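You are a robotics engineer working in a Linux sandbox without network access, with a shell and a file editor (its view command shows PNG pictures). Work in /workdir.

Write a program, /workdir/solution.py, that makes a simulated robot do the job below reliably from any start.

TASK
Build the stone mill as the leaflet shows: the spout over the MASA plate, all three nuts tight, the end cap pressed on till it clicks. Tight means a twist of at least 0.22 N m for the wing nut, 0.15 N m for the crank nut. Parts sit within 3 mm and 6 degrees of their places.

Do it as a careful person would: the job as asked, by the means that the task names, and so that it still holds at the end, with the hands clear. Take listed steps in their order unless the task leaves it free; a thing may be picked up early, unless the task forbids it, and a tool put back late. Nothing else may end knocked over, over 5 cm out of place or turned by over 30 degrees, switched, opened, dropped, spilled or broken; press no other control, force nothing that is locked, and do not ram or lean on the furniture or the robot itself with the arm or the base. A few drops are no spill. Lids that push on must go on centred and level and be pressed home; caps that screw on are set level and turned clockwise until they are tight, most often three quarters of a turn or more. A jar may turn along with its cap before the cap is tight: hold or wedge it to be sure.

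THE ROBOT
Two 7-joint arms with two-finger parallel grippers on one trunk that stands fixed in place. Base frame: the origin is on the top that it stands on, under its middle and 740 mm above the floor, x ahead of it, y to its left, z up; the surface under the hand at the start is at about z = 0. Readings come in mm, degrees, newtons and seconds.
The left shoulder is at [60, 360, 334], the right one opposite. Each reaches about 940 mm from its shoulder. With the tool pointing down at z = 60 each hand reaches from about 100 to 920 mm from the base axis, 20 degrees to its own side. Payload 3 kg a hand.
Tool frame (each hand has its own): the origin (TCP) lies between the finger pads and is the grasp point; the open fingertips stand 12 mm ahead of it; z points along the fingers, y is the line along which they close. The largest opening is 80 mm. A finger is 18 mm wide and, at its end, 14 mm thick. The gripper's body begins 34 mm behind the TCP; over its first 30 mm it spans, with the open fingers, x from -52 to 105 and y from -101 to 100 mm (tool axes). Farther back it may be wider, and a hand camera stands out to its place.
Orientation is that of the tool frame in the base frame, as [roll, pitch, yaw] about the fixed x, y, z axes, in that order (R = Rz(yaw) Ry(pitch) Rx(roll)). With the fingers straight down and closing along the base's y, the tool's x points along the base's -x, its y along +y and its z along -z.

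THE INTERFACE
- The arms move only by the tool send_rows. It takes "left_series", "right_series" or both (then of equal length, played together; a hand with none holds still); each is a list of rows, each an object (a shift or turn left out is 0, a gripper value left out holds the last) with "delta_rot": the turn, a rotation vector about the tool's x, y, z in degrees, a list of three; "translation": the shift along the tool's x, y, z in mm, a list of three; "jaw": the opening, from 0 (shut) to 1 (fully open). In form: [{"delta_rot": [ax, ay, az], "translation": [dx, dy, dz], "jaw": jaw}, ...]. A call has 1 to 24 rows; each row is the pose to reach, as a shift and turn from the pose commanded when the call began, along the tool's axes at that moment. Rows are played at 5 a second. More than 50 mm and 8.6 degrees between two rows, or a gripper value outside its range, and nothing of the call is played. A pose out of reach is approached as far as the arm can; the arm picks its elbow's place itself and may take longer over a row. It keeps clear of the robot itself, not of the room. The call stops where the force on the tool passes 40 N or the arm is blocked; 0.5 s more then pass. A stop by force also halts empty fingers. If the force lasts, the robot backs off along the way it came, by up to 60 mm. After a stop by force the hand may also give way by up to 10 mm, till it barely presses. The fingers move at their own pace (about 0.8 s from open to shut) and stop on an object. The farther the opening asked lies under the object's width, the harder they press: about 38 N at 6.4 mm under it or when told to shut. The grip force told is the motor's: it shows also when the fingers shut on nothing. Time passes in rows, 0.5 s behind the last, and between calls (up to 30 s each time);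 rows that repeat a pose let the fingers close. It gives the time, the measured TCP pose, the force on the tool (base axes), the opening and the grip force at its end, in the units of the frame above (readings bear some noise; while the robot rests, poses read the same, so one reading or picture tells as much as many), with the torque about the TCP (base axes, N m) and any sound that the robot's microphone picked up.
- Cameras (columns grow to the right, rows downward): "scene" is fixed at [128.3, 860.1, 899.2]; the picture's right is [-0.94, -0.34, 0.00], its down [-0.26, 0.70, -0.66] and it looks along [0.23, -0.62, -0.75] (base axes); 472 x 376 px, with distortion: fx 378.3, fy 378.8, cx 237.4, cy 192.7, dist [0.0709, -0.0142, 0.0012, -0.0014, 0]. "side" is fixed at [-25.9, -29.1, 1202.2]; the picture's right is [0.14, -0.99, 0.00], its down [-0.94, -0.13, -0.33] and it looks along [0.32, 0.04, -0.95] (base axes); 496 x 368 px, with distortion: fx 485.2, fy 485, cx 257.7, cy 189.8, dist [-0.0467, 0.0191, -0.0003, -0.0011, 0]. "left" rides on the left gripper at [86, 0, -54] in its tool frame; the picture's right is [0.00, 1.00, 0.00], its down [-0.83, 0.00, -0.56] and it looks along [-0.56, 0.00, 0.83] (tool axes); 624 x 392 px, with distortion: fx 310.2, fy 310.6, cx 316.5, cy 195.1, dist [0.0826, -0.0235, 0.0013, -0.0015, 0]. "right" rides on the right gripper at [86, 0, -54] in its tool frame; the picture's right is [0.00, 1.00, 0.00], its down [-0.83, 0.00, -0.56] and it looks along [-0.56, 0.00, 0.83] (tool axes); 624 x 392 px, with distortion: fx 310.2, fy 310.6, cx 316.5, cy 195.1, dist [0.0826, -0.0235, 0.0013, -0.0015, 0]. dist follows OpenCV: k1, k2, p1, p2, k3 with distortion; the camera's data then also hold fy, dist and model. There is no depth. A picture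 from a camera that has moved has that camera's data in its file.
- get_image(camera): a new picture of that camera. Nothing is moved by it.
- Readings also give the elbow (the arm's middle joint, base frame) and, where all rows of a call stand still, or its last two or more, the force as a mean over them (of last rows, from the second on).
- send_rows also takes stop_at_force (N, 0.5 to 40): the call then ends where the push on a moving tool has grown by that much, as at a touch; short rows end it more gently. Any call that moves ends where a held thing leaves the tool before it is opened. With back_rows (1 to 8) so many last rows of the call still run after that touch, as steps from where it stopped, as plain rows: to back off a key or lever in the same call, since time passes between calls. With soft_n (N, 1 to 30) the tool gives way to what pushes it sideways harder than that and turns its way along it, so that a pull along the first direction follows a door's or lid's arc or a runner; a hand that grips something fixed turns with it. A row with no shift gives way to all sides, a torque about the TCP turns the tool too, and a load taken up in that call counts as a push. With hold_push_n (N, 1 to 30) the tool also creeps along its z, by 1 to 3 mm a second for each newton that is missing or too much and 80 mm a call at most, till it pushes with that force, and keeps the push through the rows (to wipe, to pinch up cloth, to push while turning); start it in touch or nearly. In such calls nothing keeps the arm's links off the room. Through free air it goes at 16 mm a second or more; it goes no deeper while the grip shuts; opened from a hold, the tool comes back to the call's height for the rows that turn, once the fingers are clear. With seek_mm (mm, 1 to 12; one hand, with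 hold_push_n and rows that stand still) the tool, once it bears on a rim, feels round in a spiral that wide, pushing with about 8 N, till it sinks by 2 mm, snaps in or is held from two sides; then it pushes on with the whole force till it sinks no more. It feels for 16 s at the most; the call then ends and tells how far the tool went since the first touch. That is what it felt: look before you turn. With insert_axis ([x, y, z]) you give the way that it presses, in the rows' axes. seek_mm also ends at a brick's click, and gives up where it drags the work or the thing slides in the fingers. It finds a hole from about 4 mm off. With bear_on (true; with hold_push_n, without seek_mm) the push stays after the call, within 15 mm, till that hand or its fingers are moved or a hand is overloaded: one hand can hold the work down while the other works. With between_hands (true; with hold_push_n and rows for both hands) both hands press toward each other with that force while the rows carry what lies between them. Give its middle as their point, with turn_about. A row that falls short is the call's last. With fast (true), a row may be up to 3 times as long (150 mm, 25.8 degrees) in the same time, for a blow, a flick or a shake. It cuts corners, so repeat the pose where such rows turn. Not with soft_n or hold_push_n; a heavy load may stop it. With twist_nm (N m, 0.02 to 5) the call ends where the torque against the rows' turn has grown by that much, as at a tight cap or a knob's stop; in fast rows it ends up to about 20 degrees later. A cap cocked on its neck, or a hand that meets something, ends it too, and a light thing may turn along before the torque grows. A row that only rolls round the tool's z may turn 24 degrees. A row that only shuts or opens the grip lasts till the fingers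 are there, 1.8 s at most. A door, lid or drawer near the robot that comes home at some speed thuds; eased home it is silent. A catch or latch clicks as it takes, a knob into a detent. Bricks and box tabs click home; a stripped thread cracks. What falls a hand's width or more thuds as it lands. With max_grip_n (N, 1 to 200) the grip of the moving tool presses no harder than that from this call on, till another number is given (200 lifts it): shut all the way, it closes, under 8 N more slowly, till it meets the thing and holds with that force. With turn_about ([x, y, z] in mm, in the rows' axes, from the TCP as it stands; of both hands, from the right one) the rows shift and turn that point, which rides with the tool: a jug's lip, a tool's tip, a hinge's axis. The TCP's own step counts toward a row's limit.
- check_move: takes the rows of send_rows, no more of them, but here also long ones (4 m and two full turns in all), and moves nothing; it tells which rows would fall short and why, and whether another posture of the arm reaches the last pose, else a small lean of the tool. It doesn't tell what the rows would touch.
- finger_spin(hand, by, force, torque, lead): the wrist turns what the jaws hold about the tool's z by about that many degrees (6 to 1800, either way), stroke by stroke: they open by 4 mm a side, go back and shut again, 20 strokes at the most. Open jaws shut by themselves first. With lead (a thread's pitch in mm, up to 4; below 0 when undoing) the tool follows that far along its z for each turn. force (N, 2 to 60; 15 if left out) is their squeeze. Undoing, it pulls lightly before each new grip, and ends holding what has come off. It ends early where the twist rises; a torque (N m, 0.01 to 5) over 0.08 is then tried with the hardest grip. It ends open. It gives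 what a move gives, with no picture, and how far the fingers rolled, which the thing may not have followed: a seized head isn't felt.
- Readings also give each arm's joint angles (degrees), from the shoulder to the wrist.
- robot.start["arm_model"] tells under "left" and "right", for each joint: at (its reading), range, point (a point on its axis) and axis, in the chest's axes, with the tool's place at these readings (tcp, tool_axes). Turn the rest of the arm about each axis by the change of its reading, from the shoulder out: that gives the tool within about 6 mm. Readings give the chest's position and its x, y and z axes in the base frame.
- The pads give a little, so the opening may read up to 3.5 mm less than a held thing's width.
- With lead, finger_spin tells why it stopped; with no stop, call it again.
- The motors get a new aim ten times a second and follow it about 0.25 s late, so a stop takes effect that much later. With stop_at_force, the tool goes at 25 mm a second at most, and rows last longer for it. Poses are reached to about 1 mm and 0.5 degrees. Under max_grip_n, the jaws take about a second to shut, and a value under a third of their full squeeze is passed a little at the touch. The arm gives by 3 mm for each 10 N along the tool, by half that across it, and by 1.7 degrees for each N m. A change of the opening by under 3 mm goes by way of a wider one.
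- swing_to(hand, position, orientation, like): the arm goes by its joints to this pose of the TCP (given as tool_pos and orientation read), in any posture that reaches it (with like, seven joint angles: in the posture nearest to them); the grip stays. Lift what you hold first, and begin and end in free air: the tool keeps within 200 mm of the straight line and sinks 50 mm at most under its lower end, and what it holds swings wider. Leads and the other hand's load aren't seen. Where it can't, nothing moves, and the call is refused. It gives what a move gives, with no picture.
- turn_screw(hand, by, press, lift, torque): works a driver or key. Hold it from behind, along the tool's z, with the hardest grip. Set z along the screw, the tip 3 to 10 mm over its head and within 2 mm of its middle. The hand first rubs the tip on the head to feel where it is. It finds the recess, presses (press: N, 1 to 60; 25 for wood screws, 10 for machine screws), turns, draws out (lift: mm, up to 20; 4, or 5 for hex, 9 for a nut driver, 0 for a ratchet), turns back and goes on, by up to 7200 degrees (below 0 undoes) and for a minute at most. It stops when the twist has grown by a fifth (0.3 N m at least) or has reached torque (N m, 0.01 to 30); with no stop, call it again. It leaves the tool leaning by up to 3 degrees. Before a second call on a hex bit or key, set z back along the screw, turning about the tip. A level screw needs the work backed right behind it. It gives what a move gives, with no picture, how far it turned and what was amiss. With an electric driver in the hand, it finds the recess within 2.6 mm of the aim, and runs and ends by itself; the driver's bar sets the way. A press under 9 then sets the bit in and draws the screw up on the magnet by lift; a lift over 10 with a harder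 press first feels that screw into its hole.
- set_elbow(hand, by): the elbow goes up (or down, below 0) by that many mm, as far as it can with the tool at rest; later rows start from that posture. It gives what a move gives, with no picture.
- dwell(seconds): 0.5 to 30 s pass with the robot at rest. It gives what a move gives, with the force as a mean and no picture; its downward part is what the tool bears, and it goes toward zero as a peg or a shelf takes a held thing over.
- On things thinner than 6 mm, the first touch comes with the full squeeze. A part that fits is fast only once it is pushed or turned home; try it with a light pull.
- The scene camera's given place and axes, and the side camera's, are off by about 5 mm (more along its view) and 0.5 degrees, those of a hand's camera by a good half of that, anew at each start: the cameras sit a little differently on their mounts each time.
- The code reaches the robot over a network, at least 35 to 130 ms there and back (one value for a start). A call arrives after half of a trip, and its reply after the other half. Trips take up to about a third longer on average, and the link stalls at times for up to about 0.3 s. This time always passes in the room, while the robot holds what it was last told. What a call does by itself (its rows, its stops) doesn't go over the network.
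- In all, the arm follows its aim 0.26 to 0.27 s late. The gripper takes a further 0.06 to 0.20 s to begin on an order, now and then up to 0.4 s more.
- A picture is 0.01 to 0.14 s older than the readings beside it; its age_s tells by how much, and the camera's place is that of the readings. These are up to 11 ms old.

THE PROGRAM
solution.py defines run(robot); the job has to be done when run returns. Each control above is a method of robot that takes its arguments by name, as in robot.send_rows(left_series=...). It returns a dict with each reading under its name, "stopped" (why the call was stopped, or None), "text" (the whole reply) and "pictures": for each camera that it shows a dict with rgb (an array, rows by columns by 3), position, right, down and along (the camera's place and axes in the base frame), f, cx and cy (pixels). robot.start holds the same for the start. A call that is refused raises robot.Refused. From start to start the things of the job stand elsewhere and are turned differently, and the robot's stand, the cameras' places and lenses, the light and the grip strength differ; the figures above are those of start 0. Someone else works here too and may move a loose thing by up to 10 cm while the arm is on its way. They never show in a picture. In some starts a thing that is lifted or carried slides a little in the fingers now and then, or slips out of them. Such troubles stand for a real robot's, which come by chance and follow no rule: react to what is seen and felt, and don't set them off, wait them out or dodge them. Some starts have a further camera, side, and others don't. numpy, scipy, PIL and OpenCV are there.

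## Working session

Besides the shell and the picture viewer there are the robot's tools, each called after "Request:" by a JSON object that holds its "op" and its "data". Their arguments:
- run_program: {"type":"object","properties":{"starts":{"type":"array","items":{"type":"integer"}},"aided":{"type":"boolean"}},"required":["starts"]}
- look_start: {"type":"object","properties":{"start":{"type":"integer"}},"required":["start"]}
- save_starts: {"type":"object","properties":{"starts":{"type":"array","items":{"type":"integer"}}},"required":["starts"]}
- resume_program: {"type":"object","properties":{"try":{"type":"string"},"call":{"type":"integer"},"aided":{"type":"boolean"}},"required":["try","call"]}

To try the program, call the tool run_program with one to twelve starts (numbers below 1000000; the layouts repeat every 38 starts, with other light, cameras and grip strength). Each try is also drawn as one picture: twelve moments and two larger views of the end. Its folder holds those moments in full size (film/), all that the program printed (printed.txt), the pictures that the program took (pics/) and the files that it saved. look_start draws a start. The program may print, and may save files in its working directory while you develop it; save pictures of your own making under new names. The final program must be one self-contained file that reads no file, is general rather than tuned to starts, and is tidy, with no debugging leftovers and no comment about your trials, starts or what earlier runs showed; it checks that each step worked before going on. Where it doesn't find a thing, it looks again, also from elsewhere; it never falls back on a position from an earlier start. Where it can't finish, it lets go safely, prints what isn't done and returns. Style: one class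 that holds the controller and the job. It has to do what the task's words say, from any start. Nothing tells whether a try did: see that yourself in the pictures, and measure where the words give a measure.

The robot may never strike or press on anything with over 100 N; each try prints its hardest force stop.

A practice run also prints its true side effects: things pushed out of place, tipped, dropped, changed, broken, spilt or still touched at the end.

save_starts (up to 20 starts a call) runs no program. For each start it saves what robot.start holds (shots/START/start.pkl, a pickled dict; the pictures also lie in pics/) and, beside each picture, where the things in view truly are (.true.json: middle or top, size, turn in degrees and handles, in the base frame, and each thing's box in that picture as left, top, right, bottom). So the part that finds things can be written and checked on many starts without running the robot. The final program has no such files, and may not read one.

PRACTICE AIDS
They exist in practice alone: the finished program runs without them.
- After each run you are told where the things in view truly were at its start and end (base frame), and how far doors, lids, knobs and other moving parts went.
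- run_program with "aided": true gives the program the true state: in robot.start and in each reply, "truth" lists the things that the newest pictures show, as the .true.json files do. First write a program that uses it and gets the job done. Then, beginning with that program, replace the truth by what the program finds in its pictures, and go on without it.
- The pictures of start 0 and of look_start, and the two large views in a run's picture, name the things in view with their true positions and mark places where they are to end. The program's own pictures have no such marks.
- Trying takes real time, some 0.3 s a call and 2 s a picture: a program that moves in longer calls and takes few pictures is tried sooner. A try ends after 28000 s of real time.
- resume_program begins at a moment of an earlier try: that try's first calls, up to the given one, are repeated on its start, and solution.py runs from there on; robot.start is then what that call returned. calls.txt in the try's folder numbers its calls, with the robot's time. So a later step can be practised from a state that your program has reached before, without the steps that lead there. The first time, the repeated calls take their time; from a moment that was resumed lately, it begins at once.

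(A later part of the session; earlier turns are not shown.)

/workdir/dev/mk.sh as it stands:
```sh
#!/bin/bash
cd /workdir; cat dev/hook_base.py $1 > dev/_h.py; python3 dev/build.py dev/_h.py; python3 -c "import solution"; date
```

```bash
cd /workdir; export OMP_NUM_THREADS=1 OPENBLAS_NUM_THREADS=1; python3 dev/undef.py; dev/mk.sh dev/h13.py; cp -r src dev/src_bak_029; mkdir -p /tmp/emu; cp dev/mill.py /tmp/emu/; cd dev; (nohup nice -n 15 python3 t29.py 19 27 3 8 26 31 36 13 9 35 22 1 2 5 6 25 10 37 12 > /tmp/emu/a.txt 2>&1 &); (nohup nice -n 15 python3 t29.py 14 18 21 24 29 16 0 4 7 11 15 17 30 32 33 34 20 23 28 > /tmp/emu/b.txt 2>&1 &); sleep 3
```

```text
unknown attrs {'shape'}
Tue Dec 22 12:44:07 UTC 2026
```

Request:
{"op": "run_program", "data": {"starts": [89,57,85,42]}}

```text
start 89: the program ran to its end; ended at 206 s after 154 calls; force stops 0; side effects: none; picture: runs/029_start89/film.png
truly, at the start (base frame, mm): masa trough middle [229.0, 820.0, 12.0], turned 112.0 degrees; bed stone middle [500.0, 817.0, 15.0], turned 53.0 degrees; mill spindle middle [253.0, 474.0, 6.0], turned 83.0 degrees; runner stone middle [421.0, 275.0, 22.0], turned 14.0 degrees; feed worm middle [174.0, 493.0, 25.0], turned 173.0 degrees; corn hopper middle [175.0, 169.0, 27.0], turned -177.0 degrees; mill bridge middle [668.0, 53.0, 6.0], turned -90.0 degrees; bearing bush middle [191.0, 332.0, 11.0], turned -66.0 degrees; mill crank middle [484.0, 117.0, 37.0], turned -31.0 degrees; crank grip middle [418.0, 679.0, 28.0], turned -69.0 degrees; wing nut middle [173.0, 579.0, 11.0], turned 104.0 degrees; wing nut middle [218.0, 651.0, 11.0], turned -114.0 degrees; crank nut middle [182.0, 270.0, 8.0], turned 70.0 degrees; end cap middle [523.0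, 971.0, 8.0], turned -147.0 degrees; narrow divider middle [415.0, -26.0, 48.0], turned 0.0 degrees; wide divider middle [415.0, -74.0, 48.0], turned 0.0 degrees
truly, at the end (base frame, mm): masa trough middle [229.0, 820.0, 12.0], turned 112.0 degrees; bed stone middle [500.0, 817.0, 15.0], turned 53.0 degrees; mill spindle middle [253.0, 474.0, 6.0], turned 83.0 degrees; runner stone middle [421.0, 275.0, 22.0], turned 14.0 degrees; feed worm middle [174.0, 493.0, 25.0], turned 173.0 degrees; corn hopper middle [175.0, 169.0, 27.0], turned -177.0 degrees; mill bridge middle [668.0, 53.0, 6.0], turned -90.0 degrees; bearing bush middle [191.0, 332.0, 11.0], turned -66.0 degrees; mill crank middle [484.0, 117.0, 37.0], turned -31.0 degrees; crank grip middle [418.0, 679.0, 28.0], turned -69.0 degrees; wing nut middle [173.0, 579.0, 11.0], turned 104.0 degrees; wing nut middle [218.0, 651.0, 11.0], turned -114.0 degrees; crank nut middle [182.0, 270.0, 8.0], turned 70.0 degrees; end cap middle [523.0, 971.0, 8.0], turned -147.0 degrees
Giving up: there is no free way for the right arm.
Not done: trough, bed stone, spindle, runner stone, feed worm, hopper, bridge, bush, first wing nut, second wing nut, crank, crank nut, grip, end cap
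t 205.7 cpu 38

start 57: the program ran to its end; ended at 228 s after 103 calls; force stops 0; side effects: none; picture: runs/029_start57/film.png
truly, at the start (base frame, mm): masa trough middle [205.0, 780.0, 12.0], turned -131.0 degrees; bed stone middle [594.0, 787.0, 15.0], turned 64.0 degrees; mill spindle middle [256.0, 452.0, 6.0], turned 93.0 degrees; runner stone middle [505.0, 110.0, 22.0], turned -90.0 degrees; feed worm middle [425.0, -85.0, 25.0], turned -178.0 degrees; corn hopper middle [332.0, 48.0, 27.0], turned -78.0 degrees; mill bridge middle [569.0, -3.0, 6.0], turned -2.0 degrees; bearing bush middle [106.0, 149.0, 11.0], turned 59.0 degrees; mill crank middle [193.0, 211.0, 37.0], turned 125.0 degrees; crank grip middle [155.0, 527.0, 28.0], turned 169.0 degrees; wing nut middle [187.0, 485.0, 11.0], turned -11.0 degrees; wing nut middle [391.0, 705.0, 11.0], turned 90.0 degrees; crank nut middle [229.0, -46.0, 8.0], turned 47.0 degrees; end cap middle [432.0, 674.0, 8.0], turned -148.0 degrees; narrow divider middle [415.0, -126.0, 48.0], turned 0.0 degrees; wide divider middle [415.0, -174.0, 48.0], turned 0.0 degrees
truly, at the end (base frame, mm): masa trough middle [205.0, 780.0, 12.0], turned -131.0 degrees; bed stone middle [594.0, 787.0, 15.0], turned 64.0 degrees; mill spindle middle [256.0, 449.0, 6.0], turned -174.0 degrees; runner stone middle [505.0, 110.0, 22.0], turned -90.0 degrees; feed worm middle [425.0, -85.0, 25.0], turned -178.0 degrees; corn hopper middle [332.0, 48.0, 27.0], turned -78.0 degrees; mill bridge middle [569.0, -3.0, 6.0], turned -2.0 degrees; mill crank middle [193.0, 211.0, 37.0], turned 125.0 degrees; crank grip middle [155.0, 527.0, 28.0], turned 169.0 degrees; wing nut middle [187.0, 485.0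, 11.0], turned -11.0 degrees; wing nut middle [391.0, 705.0, 11.0], turned 90.0 degrees; crank nut middle [229.0, -46.0, 8.0], turned 47.0 degrees; end cap middle [432.0, 674.0, 8.0], turned -148.0 degrees
187s the spindle slipped out of the fingers
193s the left arm fell short of its aim
194s the left arm fell short of its aim
194s the left arm fell short of its aim
195s the left arm fell short of its aim
214s the left arm fell short of its aim
215s the left arm fell short of its aim
216s the left arm fell short of its aim
217s the left arm fell short of its aim
Giving up: the left arm fell short of its aim.
Not done: trough, bed stone, spindle, runner stone, feed worm, hopper, bridge, bush, first wing nut, second wing nut, crank, crank nut, grip, end cap
t 227.6 cpu 124

start 85: the program ran to its end; ended at 1476 s after 790 calls; force stops 0; side effects: none; picture: runs/029_start85/film.png
truly, at the start (base frame, mm): masa trough middle [242.0, 192.0, 12.0], turned -68.0 degrees; bed stone middle [491.0, 222.0, 15.0], turned -73.0 degrees; mill spindle middle [175.0, -39.0, 6.0], turned 75.0 degrees; runner stone middle [455.0, -340.0, 22.0], turned -90.0 degrees; feed worm middle [96.0, -195.0, 25.0], turned 137.0 degrees; corn hopper middle [200.0, -430.0, 27.0], turned -74.0 degrees; mill bridge middle [438.0, -456.0, 6.0], turned -174.0 degrees; bearing bush middle [455.0, -214.0, 11.0], turned -17.0 degrees; mill crank middle [326.0, -267.0, 37.0], turned 1.0 degrees; crank grip middle [456.0, 352.0, 28.0], turned 33.0 degrees; wing nut middle [309.0, 368.0, 11.0], turned 120.0 degrees; wing nut middle [233.0, 11.0, 11.0], turned 100.0 degrees; crank nut middle [230.0, -270.0, 8.0], turned -158.0 degrees; end cap middle [609.0, 287.0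, 8.0], turned 110.0 degrees; stone mill leaflet middle [589.0, -70.0, 133.0], turned -90.0 degrees; narrow divider middle [365.0, -576.0, 48.0], turned 0.0 degrees
truly, at the end (base frame, mm): masa trough middle [320.0, -70.0, 30.0], turned -90.0 degrees; bed stone middle [335.0, -70.0, 37.0], turned -90.0 degrees; mill spindle middle [335.0, -71.0, 99.0], turned 1.0 degrees; runner stone middle [335.0, -70.0, 74.0], turned 6.0 degrees; feed worm middle [335.0, -71.0, 91.0], turned 94.0 degrees; corn hopper middle [336.0, -70.0, 107.0], turned -136.0 degrees; mill bridge middle [334.0, -70.0, 146.0], turned -90.0 degrees; bearing bush middle [335.0, -71.0, 151.0], turned 15.0 degrees; mill crank middle [336.0, -109.0, 200.0], turned -88.0 degrees; crank grip middle [336.0, -147.0, 199.0], turned -25.0 degrees; wing nut middle [335.0, 42.0, 162.0], turned -131.0 degrees; wing nut middle [335.0, -182.0, 162.0], turned 51.0 degrees; crank nut middle [334.0, -72.0, 190.0], turned 159.0 degrees; end cap middle [336.0, -147.0, 236.0], turned 81.0 degrees; steaming rack middle [305.0, -755.0, 29.0], turned -90.0 degrees
554s the hopper would not go down
The mill is built.
t 1476.0 cpu 177

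start 42: the program ran to its end; ended at 1556 s after 867 calls; force stops 0; side effects: none; picture: runs/029_start42/film.png
truly, at the start (base frame, mm): masa trough middle [341.0, 384.0, 12.0], turned -92.0 degrees; bed stone middle [603.0, 454.0, 15.0], turned -42.0 degrees; mill spindle middle [231.0, 25.0, 6.0], turned 100.0 degrees; runner stone middle [493.0, -194.0, 22.0], turned -86.0 degrees; feed worm middle [263.0, -314.0, 25.0], turned -30.0 degrees; corn hopper middle [344.0, -169.0, 27.0], turned 5.0 degrees; mill bridge middle [529.0, -341.0, 6.0], turned -13.0 degrees; bearing bush middle [654.0, -178.0, 11.0], turned 146.0 degrees; mill crank middle [153.0, -249.0, 37.0], turned 38.0 degrees; crank grip middle [354.0, 233.0, 28.0], turned 52.0 degrees; wing nut middle [120.0, 160.0, 11.0], turned 170.0 degrees; wing nut middle [328.0, 540.0, 11.0], turned 98.0 degrees; crank nut middle [134.0, -114.0, 8.0], turned 66.0 degrees; end cap middle [196.0, 372.0, 8.0], turned -116.0 degrees; stone mill leaflet middle [631.0, 87.0, 133.0], turned -91.0 degrees; narrow divider middle [415.0, -426.0, 48.0], turned 0.0 degrees
truly, at the end (base frame, mm): masa trough middle [370.0, 80.0, 30.0], turned -90.0 degrees; bed stone middle [385.0, 80.0, 37.0], turned -88.0 degrees; mill spindle middle [386.0, 80.0, 99.0], turned -175.0 degrees; runner stone middle [386.0, 80.0, 74.0], turned 8.0 degrees; feed worm middle [386.0, 80.0, 91.0], turned -84.0 degrees; corn hopper middle [386.0, 80.0, 107.0], turned 19.0 degrees; mill bridge middle [385.0, 81.0, 146.0], turned 90.0 degrees; bearing bush middle [386.0, 80.0, 151.0], turned -31.0 degrees; mill crank middle [389.0, 42.0, 200.0], turned -86.0 degrees; crank grip middle [392.0, 5.0,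 200.0], turned 28.0 degrees; wing nut middle [385.0, -32.0, 162.0], turned 97.0 degrees; wing nut middle [385.0, 192.0, 162.0], turned 4.0 degrees; crank nut middle [386.0, 79.0, 190.0], turned 165.0 degrees; end cap middle [392.0, 5.0, 236.0], turned -171.0 degrees
truly, parts that move: pink mailer right inner wall turns from 90 (shut) to 0 (open) degrees: -0 at the start, -0 to -0 on the way, -0 at the end; pink mailer right lid wing turns from 90 (shut) to 0 (open) degrees: 0 at the start, 0 to 0 on the way, 0 at the end
196s the trough is not where it was
786s the second wing nut slipped out of the fingers
1039s the crank nut slipped out of the fingers
1133s the crank nut slipped out of the fingers
The mill is built.
t 1555.7 cpu 174
```

```bash
cd /workdir; tail -30 runs/029_start89/log.txt | cut -c1-260; echo; grep -n "PART\|CHECK\|room" runs/029_start57/log.txt; tail -42 runs/029_start57/log.txt | cut -c1-330; cat /tmp/emu/a.txt /tmp/emu/b.txt
```

```text
  #125 161.1 swing r like[ 14.7  21.6  41.4  28.    2.8 112.5 114.5] q[ 17.   21.4  36.4  27.5   5.5 112.7 113.8] -> [459.3, 19.4, 777.2] [165.2, -24.2, 121.5] F[-0.4, -0.1, 0.7] M[-0.02, 0.02, -0.01] o79.9 g0.1  
  #126 162.0 swing r like[ 15.8  23.1  45.7  25.5  -2.2 114.  115.5] q[ 18.2  21.3  36.8  26.8   4.3 113.4 114. ] -> [451.3, 23.6, 779.0] [165.0, -23.5, 122.1] F[0.5, 0.4, 0.2] M[0.0, -0.02, -0.01] o79.9 g0.0  
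  #127 163.0 swing r like[ 11.4  20.7  47.3  30.5   0.2 111.7 115.3] q[ 16.1  20.3  38.3  29.1   4.4 112.3 114.2] -> [452.5, 22.0, 778.9] [165.1, -23.5, 121.6] F[0.5, -0.3, 0.0] M[-0.01, 0.01, 0.0] o79.9 g0.0  
  #128 163.9 swing r like[ 13.4  22.5  50.8  27.4  -4.8 113.5 116. ] q[ 18.   21.3  39.5  26.8   1.9 113.7 114.5] -> [444.7, 25.6, 780.7] [164.9, -22.8, 122.4] F[0.0, 0.2, -1.7] M[0.02, 0.0, 0.0] o79.9 g0.1  
  #129 165.2 swing r like[ 12.2  23.9  57.1  26.5  -9.7 114.3 116. ] q[ 17.8  21.   39.5  27.3   2.  113.8 113.3] -> [443.6, 25.5, 780.3] [164.6, -22.3, 123.6] F[-0.2, 0.5, 0.2] M[0.02, -0.01, -0.01] o79.9 g0.2  
  #130 166.5 swing r like[ 14.   24.1  60.7  30.  -12.3 119.  116. ] q[ 18.2  22.5  50.1  29.4  -6.3 119.  114.2] -> [408.6, 46.1, 752.3] [171.0, -17.9, 126.9] F[-0.5, 0.0, -0.3] M[0.02, -0.01, 0.01] o79.9 g0.1  
  #131 167.5 swing r like[ 16.   22.4  57.7  30.6 -10.9 119.3 115.6] q[ 19.3  21.6  50.   29.9  -6.6 119.4 114.6] -> [395.0, 50.3, 755.2] [171.0, -17.0, 127.6] F[-0.3, 0.6, -0.1] M[-0.05, -0.03, 0.03] o79.9 g0.1  
  #132 168.6 swing r like[ 21.   24.2  58.3  25.9 -15.5 122.2 116. ] q[ 22.   22.6  51.6  27.  -10.1 121.4 115.1] -> [383.9, 52.3, 758.9] [170.7, -16.1, 128.5] F[-0.5, 0.1, 0.0] M[0.02, 0.02, -0.02] o79.9 g0.2  
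  #133 169.5 swing r like[ 27.1  25.8  58.5  23.2 -19.4 126.4 116. ] q[ 28.5  24.2  50.7  24.3 -13.6 125.4 115. ] -> [359.4, 64.4, 747.8] [173.3, -13.6, 130.8] F[-0.1, -0.1, -0.3] M[-0.01, -0.02, -0.02] o79.9 g0.2  
  #134 170.3 swing r like[ 27.9  26.2  58.5  23.2 -19.1 127.3 116. ] q[ 29.5  24.8  50.9  23.9 -13.7 126.6 114.8] -> [353.6, 67.1, 742.8] [174.5, -13.5, 131.9] F[-0.6, 0.0, -0.4] M[0.0, 0.03, 0.02] o79.9 g0.1  
  #135 171.5 swing r like[ 32.1  27.9  53.5  19.4 -17.8 129.1 116. ] q[ 25.5  19.4  43.4  33.8  -2.9 122.1 113.6] -> [354.9, 70.1, 734.9] [175.9, -13.8, 131.3] F[0.2, -0.2, -0.6] M[-0.03, -0.04, 0.0] o79.9 g0.1  
  #136 175.8 swing r like[ 28.8  22.   45.9  28.8  -7.8 124.9 115.2] q[ 30.6  22.1  42.8  27.9  -6.5 125.2 114.9] -> [346.8, 72.8, 737.9] [175.9, -13.1, 131.3] F[0.3, 0.7, -0.6] M[-0.02, -0.01, -0.04] o79.9 g0.0  
  #137 176.7 swing r like[ 33.1  19.8  50.8  29.3 -12.8 128.8 115.5] q[ 36.2  19.6  45.2  28.3 -10.5 129.  114.9] -> [284.4, 77.2, 748.2] [176.3, -9.0, 136.8] F[-0.7, 0.7, -0.6] M[-0.02, 0.0, -0.02] o79.9 g0.0  
  #138 177.6 swing r like[ 36.7  17.8  51.8  31.4 -11.7 131.8 115.9] q[ 38.2  16.3  46.5  32.8  -8.6 130.9 114.7] -> [229.5, 79.0, 747.9] [178.8, -6.8, 142.5] F[0.4, 0.3, 1.1] M[0.02, 0.04, 0.02] o79.9 g0.1  
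  #139 178.5 swing r like[ 38.7  21.5  54.3  29.7  -9.  135.4 116. ] q[ 41.1  21.6  50.8  28.4  -8.1 135.8 115.4] -> [210.0, 87.3, 730.5] [-175.4, -10.0, 147.9] F[-1.2, -0.1, -0.7] M[0.03, 0.0, 0.0] o79.9 g0.0  
  #140 179.6 swing r like[ 38.9  20.9  58.7  31.   -6.  137.3 115.7] q[ 43.3  21.2  52.7  28.3  -4.4 138.5 114.9] -> [166.2, 81.5, 735.3] [-173.2, -12.1, 155.1] F[-0.9, 0.2, -0.3] M[0.0, 0.02, 0.0] o79.9 g0.1  
  #141 180.6 swing r like[ 43.3  24.4  61.3  26.8  -9.5 140.2 116. ] q[ 45.2  22.9  53.9  27.3  -4.9 139.8 114.3] -> [157.1, 86.4, 728.8] [-171.8, -12.8, 158.0] F[0.1, 0.3, -0.4] M[-0.01, -0.02, -0.04] o79.9 g0.1  
  #142 181.4 swing r like[ 48.3  26.4  59.3  23.2 -11.7 142.7 116. ] q[ 43.7  22.3  54.8  30.3  -4.3 139.1 113.9] -> [153.2, 88.7, 721.9] [-170.5, -12.2, 158.7] F[0.2, -0.9, 0.5] M[0.05, -0.02, -0.03] o79.9 g0.1  
  #143 186.1 swing r like[ 44.7  24.6  57.6  29.7  -3.6 141.  116. ] q[ 45.7  24.5  55.7  29.2  -2.6 141.2 115.8] -> [139.5, 91.2, 713.4] [-167.1, -14.0, 160.3] F[-0.7, 0.3, 0.3] M[-0.01, -0.02, -0.03] o79.9 g0.1  
  #144 187.1 swing r like[ 47.7  27.9  63.7  26.4  -5.8 144.3 116. ] q[ 48.4  26.6  58.5  27.1  -2.2 143.8 114.8] -> [117.0, 88.3, 712.0] [-165.4, -16.4, 166.5] F[-0.5, -0.3, 0.4] M[0.03, -0.05, 0.0] o79.9 g0.1  
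  #145 188.0 swing r like[ 46.2  33.9  68.7  26.6  -2.4 144.9 116. ] q[ 47.4  31.6  60.2  27.4   3.3 144.6 113.6] -> [122.4, 102.4, 688.4] [-160.6, -23.7, 170.5] F[-1.1, -0.3, 0.6] M[0.03, -0.05, 0.02] o79.9 g0.1  
  #146 189.0 swing r like[ 44.6  36.4  72.   26.6  -1.  145.7 116. ] q[ 46.4  34.1  62.6  26.6   4.8 145.8 113.3] -> [129.3, 102.4, 682.5] [-159.1, -27.3, 172.4] F[0.0, 1.1, 0.2] M[-0.03, 0.02, -0.02] o79.9 g0.2  
  #147 192.3 swing r like[ 41.5  16.2 -17.3  22.9  69.5 143.6 110.6] q[ 10.5  16.7  47.1  27.1  37.4 137.1 114.1] -> [257.1, -23.5, 820.8] [178.8, -36.6, 151.6] F[-0.3, 0.2, -0.2] M[0.0, 0.01, 0.01] o79.9 g0.1  
  #148 198.3 swing r like[  9.1  17.9  52.1  27.5  34.2 136.4 114.6] q[ 12.   18.5  48.5  25.6  35.3 137.2 115.1] -> [260.2, -18.3, 816.7] [179.5, -36.9, 151.6] F[-1.2, 0.2, -0.2] M[-0.01, 0.02, 0.01] o79.9 g0.0  
  #149 199.2 swing r like[  8.2  19.4  57.1  27.4  30.7 135.8 115.1] q[ 12.5  19.2  49.3  25.5  34.2 136.9 114.6] -> [262.8, -14.7, 813.6] [179.4, -37.0, 152.1] F[-0.2, 0.3, -0.1] M[0.01, -0.05, -0.03] o79.9 g0.1  
  #150 200.2 swing r like[ 10.8  21.7  61.1  24.6  25.7 136.4 115.5] q[ 13.   19.6  50.7  25.4  32.7 136.8 113.7] -> [259.7, -10.8, 811.8] [178.8, -36.7, 153.8] F[-0.6, 0.2, 0.4] M[-0.02, 0.01, -0.02] o79.9 g0.0  
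  #151 201.5 swing r like[ 10.6  22.8  66.1  24.5  21.9 136.1 115.9] q[ 13.6  19.7  51.7  25.5  31.7 136.8 112.9] -> [256.2, -7.3, 810.4] [178.3, -36.4, 155.5] F[0.8, 0.7, -0.2] M[-0.01, 0.01, 0.04] o79.9 g0.0  
  #152 202.8 swing r like[ 11.1  24.1  71.1  24.1  17.6 136.  116. ] q[ 14.2  19.9  52.9  25.5  30.4 136.7 111.9] -> [251.8, -4.1, 809.6] [177.5, -36.0, 157.5] F[0.2, 0.1, 0.1] M[0.03, -0.02, -0.02] o79.9 g0.0  
  #153 204.2 swing r like[  9.7  25.   76.1  25.4  14.7 135.3 116. ] q[ 13.2  20.   54.5  26.6  30.  136.3 111.3] -> [251.7, -1.6, 807.4] [177.7, -36.3, 158.2] F[-0.2, -0.3, -0.1] M[0.0, -0.03, -0.03] o79.9 g0.1  
  #154 205.7 swing r like[  5.3  25.5  81.1  29.   13.8 133.5 116. ] q[ 11.9  20.3  56.3  27.7  29.9 135.6 111.6] -> [254.7, 1.1, 805.5] [178.2, -37.2, 157.9] F[-1.2, 0.2, 1.3] M[-0.01, 0.03, 0.02] o79.9 g0.1  

86:CHECKPOINT survey 71
88:    room spindle inf 4.7
89:PART spindle
110:CHECKPOINT trouble1 88
114:CHECKPOINT trouble2 90
117:CHECKPOINT trouble3 91
120:CHECKPOINT trouble4 92
123:CHECKPOINT trouble5 93
125:    room runner stone 0.06 0.25
126:    room second wing nut 7.0 6.96
127:    room crank 1.63 1.63
128:    room grip 2.68 2.89
129:    room end cap 0.39 0.34
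130:PART trough
132:CHECKPOINT trouble6 94
135:CHECKPOINT trouble7 95
138:CHECKPOINT trouble8 96
141:CHECKPOINT trouble9 97
  #87 look left spindle-pick
    grasp [-0.91, -0.28, 1.0, -0.37, 0.24, -2.36] 0.47 11.7
  #88 186.7 send_ l n6 [ -8.9  -0.  -59.3][ 0. -0. -0.]  -> [255.2, 450.5, 73.2] [-180.0, 8.9, 95.8] F[-0.5, -0.4, -1.5] M[-0.01, 0.01, -0.03] o0.0 g23.2  
CHECKPOINT trouble1 88
    TROUBLE the spindle slipped out of the fingers
  #89 187.9 send_ l n1 [0. 0. 0.][0. 0. 0.]  -> [255.2, 450.5, 73.0] [-180.0, 8.9, 95.8] F[0.0, 0.2, 0.4] M[0.0, -0.03, 0.01] o30.3 g0.1  
  #90 192.8 send_ l n24 [ -18.1   -0.9 -115. ][-0.  -0.2 -0. ] {'stop_at_force': 20} -> [255.0, 451.4, 155.3] [179.9, 8.7, 95.8] F[0.5, -0.7, 0.4] M[0.0, 0.0, 0.01] o30.3 g0.1  left hand out of reach, approached as far as the arm can: row 18 (row 18: joint 5, 6 at its end (1 is at the shoulder); short by 6.0 mm and 0.0 degrees)
CHECKPOINT trouble2 90
    TROUBLE the left arm fell short of its aim
  #91 193.6 send_ l n14 [-10.3   0.1 -68. ][ 0.  0. -0.] {'stop_at_force': 20} -> [254.9, 450.3, 156.2] [179.9, 8.7, 95.8] F[-1.1, 1.1, -1.1] M[0.0, -0.02, -0.01] o30.3 g0.1  left hand out of reach, approached as far as the arm can: row 1 (row 1: joint 3, 5, 6 at its end (1 is at the shoulder); short by 4.0 mm and 0.0 degrees)
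CHECKPOINT trouble3 91
    TROUBLE the left arm fell short of its aim
  #92 194.4 send_ l n14 [-10.2   0.1 -67.1][ 0.  0. -0.] {'stop_at_force': 20} -> [254.8, 450.4, 157.4] [179.3, 8.4, 95.7] F[-0.6, 0.5, -0.4] M[0.01, -0.01, -0.02] o30.3 g0.1  left hand out of reach, approached as far as the arm can: row 1 (row 1: joint 3, 5, 6 at its end (1 is at the shoulder); short by 4.0 mm and 0.0 degrees)
CHECKPOINT trouble4 92
    TROUBLE the left arm fell short of its aim
  #93 195.2 send_ l n14 [ -9.7   0.8 -65.9][ 0. -0. -0.] {'stop_at_force': 20} -> [254.7, 450.4, 157.4] [179.3, 8.4, 95.7] F[0.3, -0.7, -0.5] M[0.01, -0.02, -0.01] o30.3 g0.0  left hand out of reach, approached as far as the arm can: row 1 (row 1: joint 3, 5, 6 at its end (1 is at the shoulder); short by 5.0 mm and 0.0 degrees)
CHECKPOINT trouble5 93
    TROUBLE the left arm fell short of its aim
    room runner stone 0.06 0.25
    room second wing nut 7.0 6.96
    room crank 1.63 1.63
    room grip 2.68 2.89
    room end cap 0.39 0.34
PART trough
  #94 214.4 send_ l n14 [ -9.7   0.8 -65.9][ 0. -0. -0.] {'stop_at_force': 20} -> [254.7, 450.4, 157.4] [179.3, 8.4, 95.7] F[-0.3, 1.5, -0.1] M[-0.02, -0.02, -0.03] o30.3 g0.2  left hand out of reach, approached as far as the arm can: row 1 (row 1: joint 3, 5, 6 at its end (1 is at the shoulder); short by 4.0 mm and 0.0 degrees)
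CHECKPOINT trouble6 94
    TROUBLE the left arm fell short of its aim
  #95 215.2 send_ l n14 [ -9.7   0.8 -65.9][ 0. -0. -0.] {'stop_at_force': 20} -> [254.7, 450.4, 157.4] [179.3, 8.4, 95.7] F[-0.2, -0.2, -0.3] M[-0.03, 0.0, -0.01] o30.3 g0.1  left hand out of reach, approached as far as the arm can: row 1 (row 1: joint 3, 5, 6 at its end (1 is at the shoulder); short by 5.0 mm and 0.0 degrees)
CHECKPOINT trouble7 95
    TROUBLE the left arm fell short of its aim
  #96 216.0 send_ l n14 [ -9.7   0.8 -65.9][ 0. -0. -0.] {'stop_at_force': 20} -> [254.3, 450.3, 157.7] [179.3, 8.4, 95.7] F[0.3, 0.6, -0.5] M[0.02, -0.02, 0.03] o30.3 g0.0  left hand out of reach, approached as far as the arm can: row 1 (row 1: joint 3, 5, 6 at its end (1 is at the shoulder); short by 4.0 mm and 0.0 degrees)
CHECKPOINT trouble8 96
    TROUBLE the left arm fell short of its aim
  #97 216.8 send_ l n14 [ -9.6   0.8 -65.6][ 0. -0. -0.] {'stop_at_force': 20} -> [254.4, 450.3, 157.7] [179.3, 8.4, 95.7] F[0.0, -0.7, -0.8] M[0.0, 0.01, 0.02] o30.3 g0.0  left hand out of reach, approached as far as the arm can: row 1 (row 1: joint 3, 5, 6 at its end (1 is at the shoulder); short by 4.0 mm and 0.0 degrees)
CHECKPOINT trouble9 97
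    TROUBLE the left arm fell short of its aim
  #98 217.6 send_ l n14 [ -9.6   0.8 -65.6][ 0. -0. -0.] {'stop_at_force': 20} -> [253.1, 449.6, 158.8] [179.3, 8.4, 95.7] F[0.7, 1.0, -0.2] M[0.0, 0.0, -0.01] o30.3 g0.0  left hand out of reach, approached as far as the arm can: row 1 (row 1: joint 3, 5, 6 at its end (1 is at the shoulder); short by 4.0 mm and 0.0 degrees)
  #99 219.3 swing l like[ 106.7   21.7 -146.9  149.  -153.9  -29.    34.4] q[ 100.9   23.4 -143.3  149.7 -148.6  -30.2   28. ] -> [342.7, 532.5, 248.0] [161.0, -12.1, 96.7] F[-0.1, -0.2, 0.0] M[0.03, 0.01, -0.01] o30.3 g0.1  
  #100 221.0 swing l like[  65.4   15.2 -112.6  142.3 -116.8   -6.6   28.4] q[  65.9   14.9 -113.3  142.4 -116.5   -6.4   27.8] -> [434.3, 659.4, 238.5] [139.9, -8.5, 135.2] F[-0.8, 0.2, -0.5] M[0.01, -0.05, -0.01] o30.3 g0.2  
  #101 222.9 swing l like[ 29.8   6.9 -81.9 134.8 -84.9  17.   28.9] q[ 29.2   6.3 -81.3 134.9 -85.7  17.1  29.2] -> [423.8, 801.1, 269.1] [132.0, 6.3, 177.3] F[0.0, 0.6, -1.5] M[-0.01, 0.01, -0.01] o30.3 g0.0  
  #102 224.7 swing l like[ -5.7  -1.3 -51.2 127.4 -53.1  40.6  29.3] q[  7.5  -1.9 -64.3 127.3 -53.6  41.2  29.5] -> [332.2, 878.3, 327.0] [144.5, 17.3, -136.9] F[0.7, -0.1, -0.6] M[0.05, 0.04, -0.03] o30.3 g0.1  
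  #103 227.6 swing l like[-65. -15.   0. 115.   0.  80.  30.] q[-65.1 -15.1   0.  115.1  -0.1  79.8  30. ] -> [261.7, 793.9, 468.1] [180.0, 0.2, -85.0] F[0.4, -0.1, -0.8] M[0.02, 0.02, -0.03] o30.3 g0.0  
19 [385 380] 189s (93) spindle>l-9(11) | bush>r-0(8) path69s firstwi>l11(13) pair9 grip>l55(4)
27 [385 380] 189s (55) spindle>l-10(12) | bushl-0(10) firstwi>l-0(6) crank>r20(8) cranknul-0(8) pair9
3 [385 380] 105s (47) spindle>l15(11) | feedwor>r-20(6) bushl-0(6) secondw>l13(8) cranknu>r20(7) pair7
8 [385 380] 81s (26) spindle>l14(12) | bush>l27(11) firstwil-0(7) crank>l55(10) cranknu>r20(6) pair9
26 [385 380] 82s (16) spindle>l11(10) | feedwor>l54(7) firstwi>l48(9) cranknu>r-20(9) pair9
31 [385 380] 85s (29) spindle>r35(11) | feedwor>l63(7) firstwil-0(7) secondwl-0(7) pair9 FAIL[end cap @[306.0, 260.0] no hand can take h]
36 [385 380] 98s (26) spindle>l-14(12) | troughl-0(6) bushl-0(8) firstwi>l54(14) secondw>l-0(6) crank>r20(8) cranknul-0(7) pair9
13 [385 480] 91s (44) spindle>l-6(11) | RAKE2 bush>l55(11) secondwl-0(8) cranknu>r-20(7) pair7
9 [335 -70] 63s (11) spindle>l15(6) | secondw>l1(5) crank>l-0(6) cranknu>l-20(9) pair2
35 [335 -70] 62s (14) spindle>r-0(9) | firstwi>r-20(5) pair2 endcap>r7(8)
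22 [335 -20] 53s (14) spindle>l30(5) | feedwor>l20(4) pair2
1 [335  30] 44s (12) spindle>l30(5) | troughr20(6) firstwi>r-0(4) secondw>r-20(7) pair2
2 [335  30] 40s (11) spindle>l-22(6) | bush>r40(5) firstwi>r-20(5) secondw>l20(6) pair2
5 [335  30] 56s (23) spindle>r15(7) | bushr-0(7) path12s secondw>l20(5) crank>l20(6) pair2
6 [335  30] 50s (16) spindle>l30(5) | feedwor>r56(6) bushr-0(6) pair2
25 [335  30] 55s (10) spindle>l30(5) | feedwor>r56(4) crank>r70(7) pair2
10 [ 385 -120] 43s (16) spindle>l30(6) | feedwor>l-0(2) crankr40(6) pair1
37 [ 385 -120] 55s (9) spindle>l15(8) | bush>r55(8) crank>r20(4) pair1
12 [385 -20] 53s (9) spindle>l30(5) endcap>l-0(3) | secondw>l20(4) pair1
14 [385 -20] 42s (9) | feedwor>r-0(4) pair1
18 [385 -20] 95s (26) spindle>l15(9) | bush>l40(6) firstwi>r20(7) pair1
21 [385 -20] 69s (16) spindle>l30(8) | secondw>l-20(8) pair1
24 [385 -20] 202s (21) spindle>l30(5) | bushr-0(6) firstwi>l3(6) secondw>l17(7) cranknu>r40(5) pair1
29 [385 -20] 49s (12) | firstwi>l20(3) cranknu>l-20(6) pair1
16 [385  30] 76s (9) | bush>r40(5) firstwi>r40(4) secondw>l15(5) pair1
0 [385  80] 75s (12) spindle>l30(7) | feedwor>r-3(6) bush>r-20(4) secondw>l7(5) pair1
4 [385  80] 40s (9) | bush>r40(5) crank>l-20(6) pair1 endcap>l49(9)
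7 [385  80] 88s (11) spindle>l30(5) | troughl20(6) bridgel-15(8) bush>l-20(5) firstwi>r-20(5) pair1
11 [385  80] 59s (15) spindle>r-0(5) | crank>l-0(3) pair1
15 [385  80] 72s (7) | bridge>r-2(4) secondw>l9(5) pair1
17 [385  80] 45s (11) spindle>l30(6) | troughl-0(6) bridge>r10(6) bush>l-20(5) firstwi>r-0(5) secondw>l-20(6) pair1
30 [385  80] 40s (9) | feedworr56(6) secondw>r20(3) crank>r55(6) pair1
32 [385  80] 32s (9) spindle>l30(5) | troughr-20(7) firstwi>l20(5) pair1
33 [385  80] 70s (11) spindle>l12(9) | pair1 endcap>l53(14)
34 [385  80] 56s (8) | firstwi>l20(7) secondw>l9(4) pair1
20 [385 130] 40s (7) | secondw>l20(5) crank>l-0(3) pair1
23 [385 180] 33s (8) spindle>r-22(8) firstwi>l-0(6) | bush>r55(6) cranknu>r-20(4) pair2
28 [385 180] 99s (13) spindle>r-12(7) | firstwi>r-20(9) crank>r-20(6) pair2 gripr-0(6) endcap>l48(10)
```

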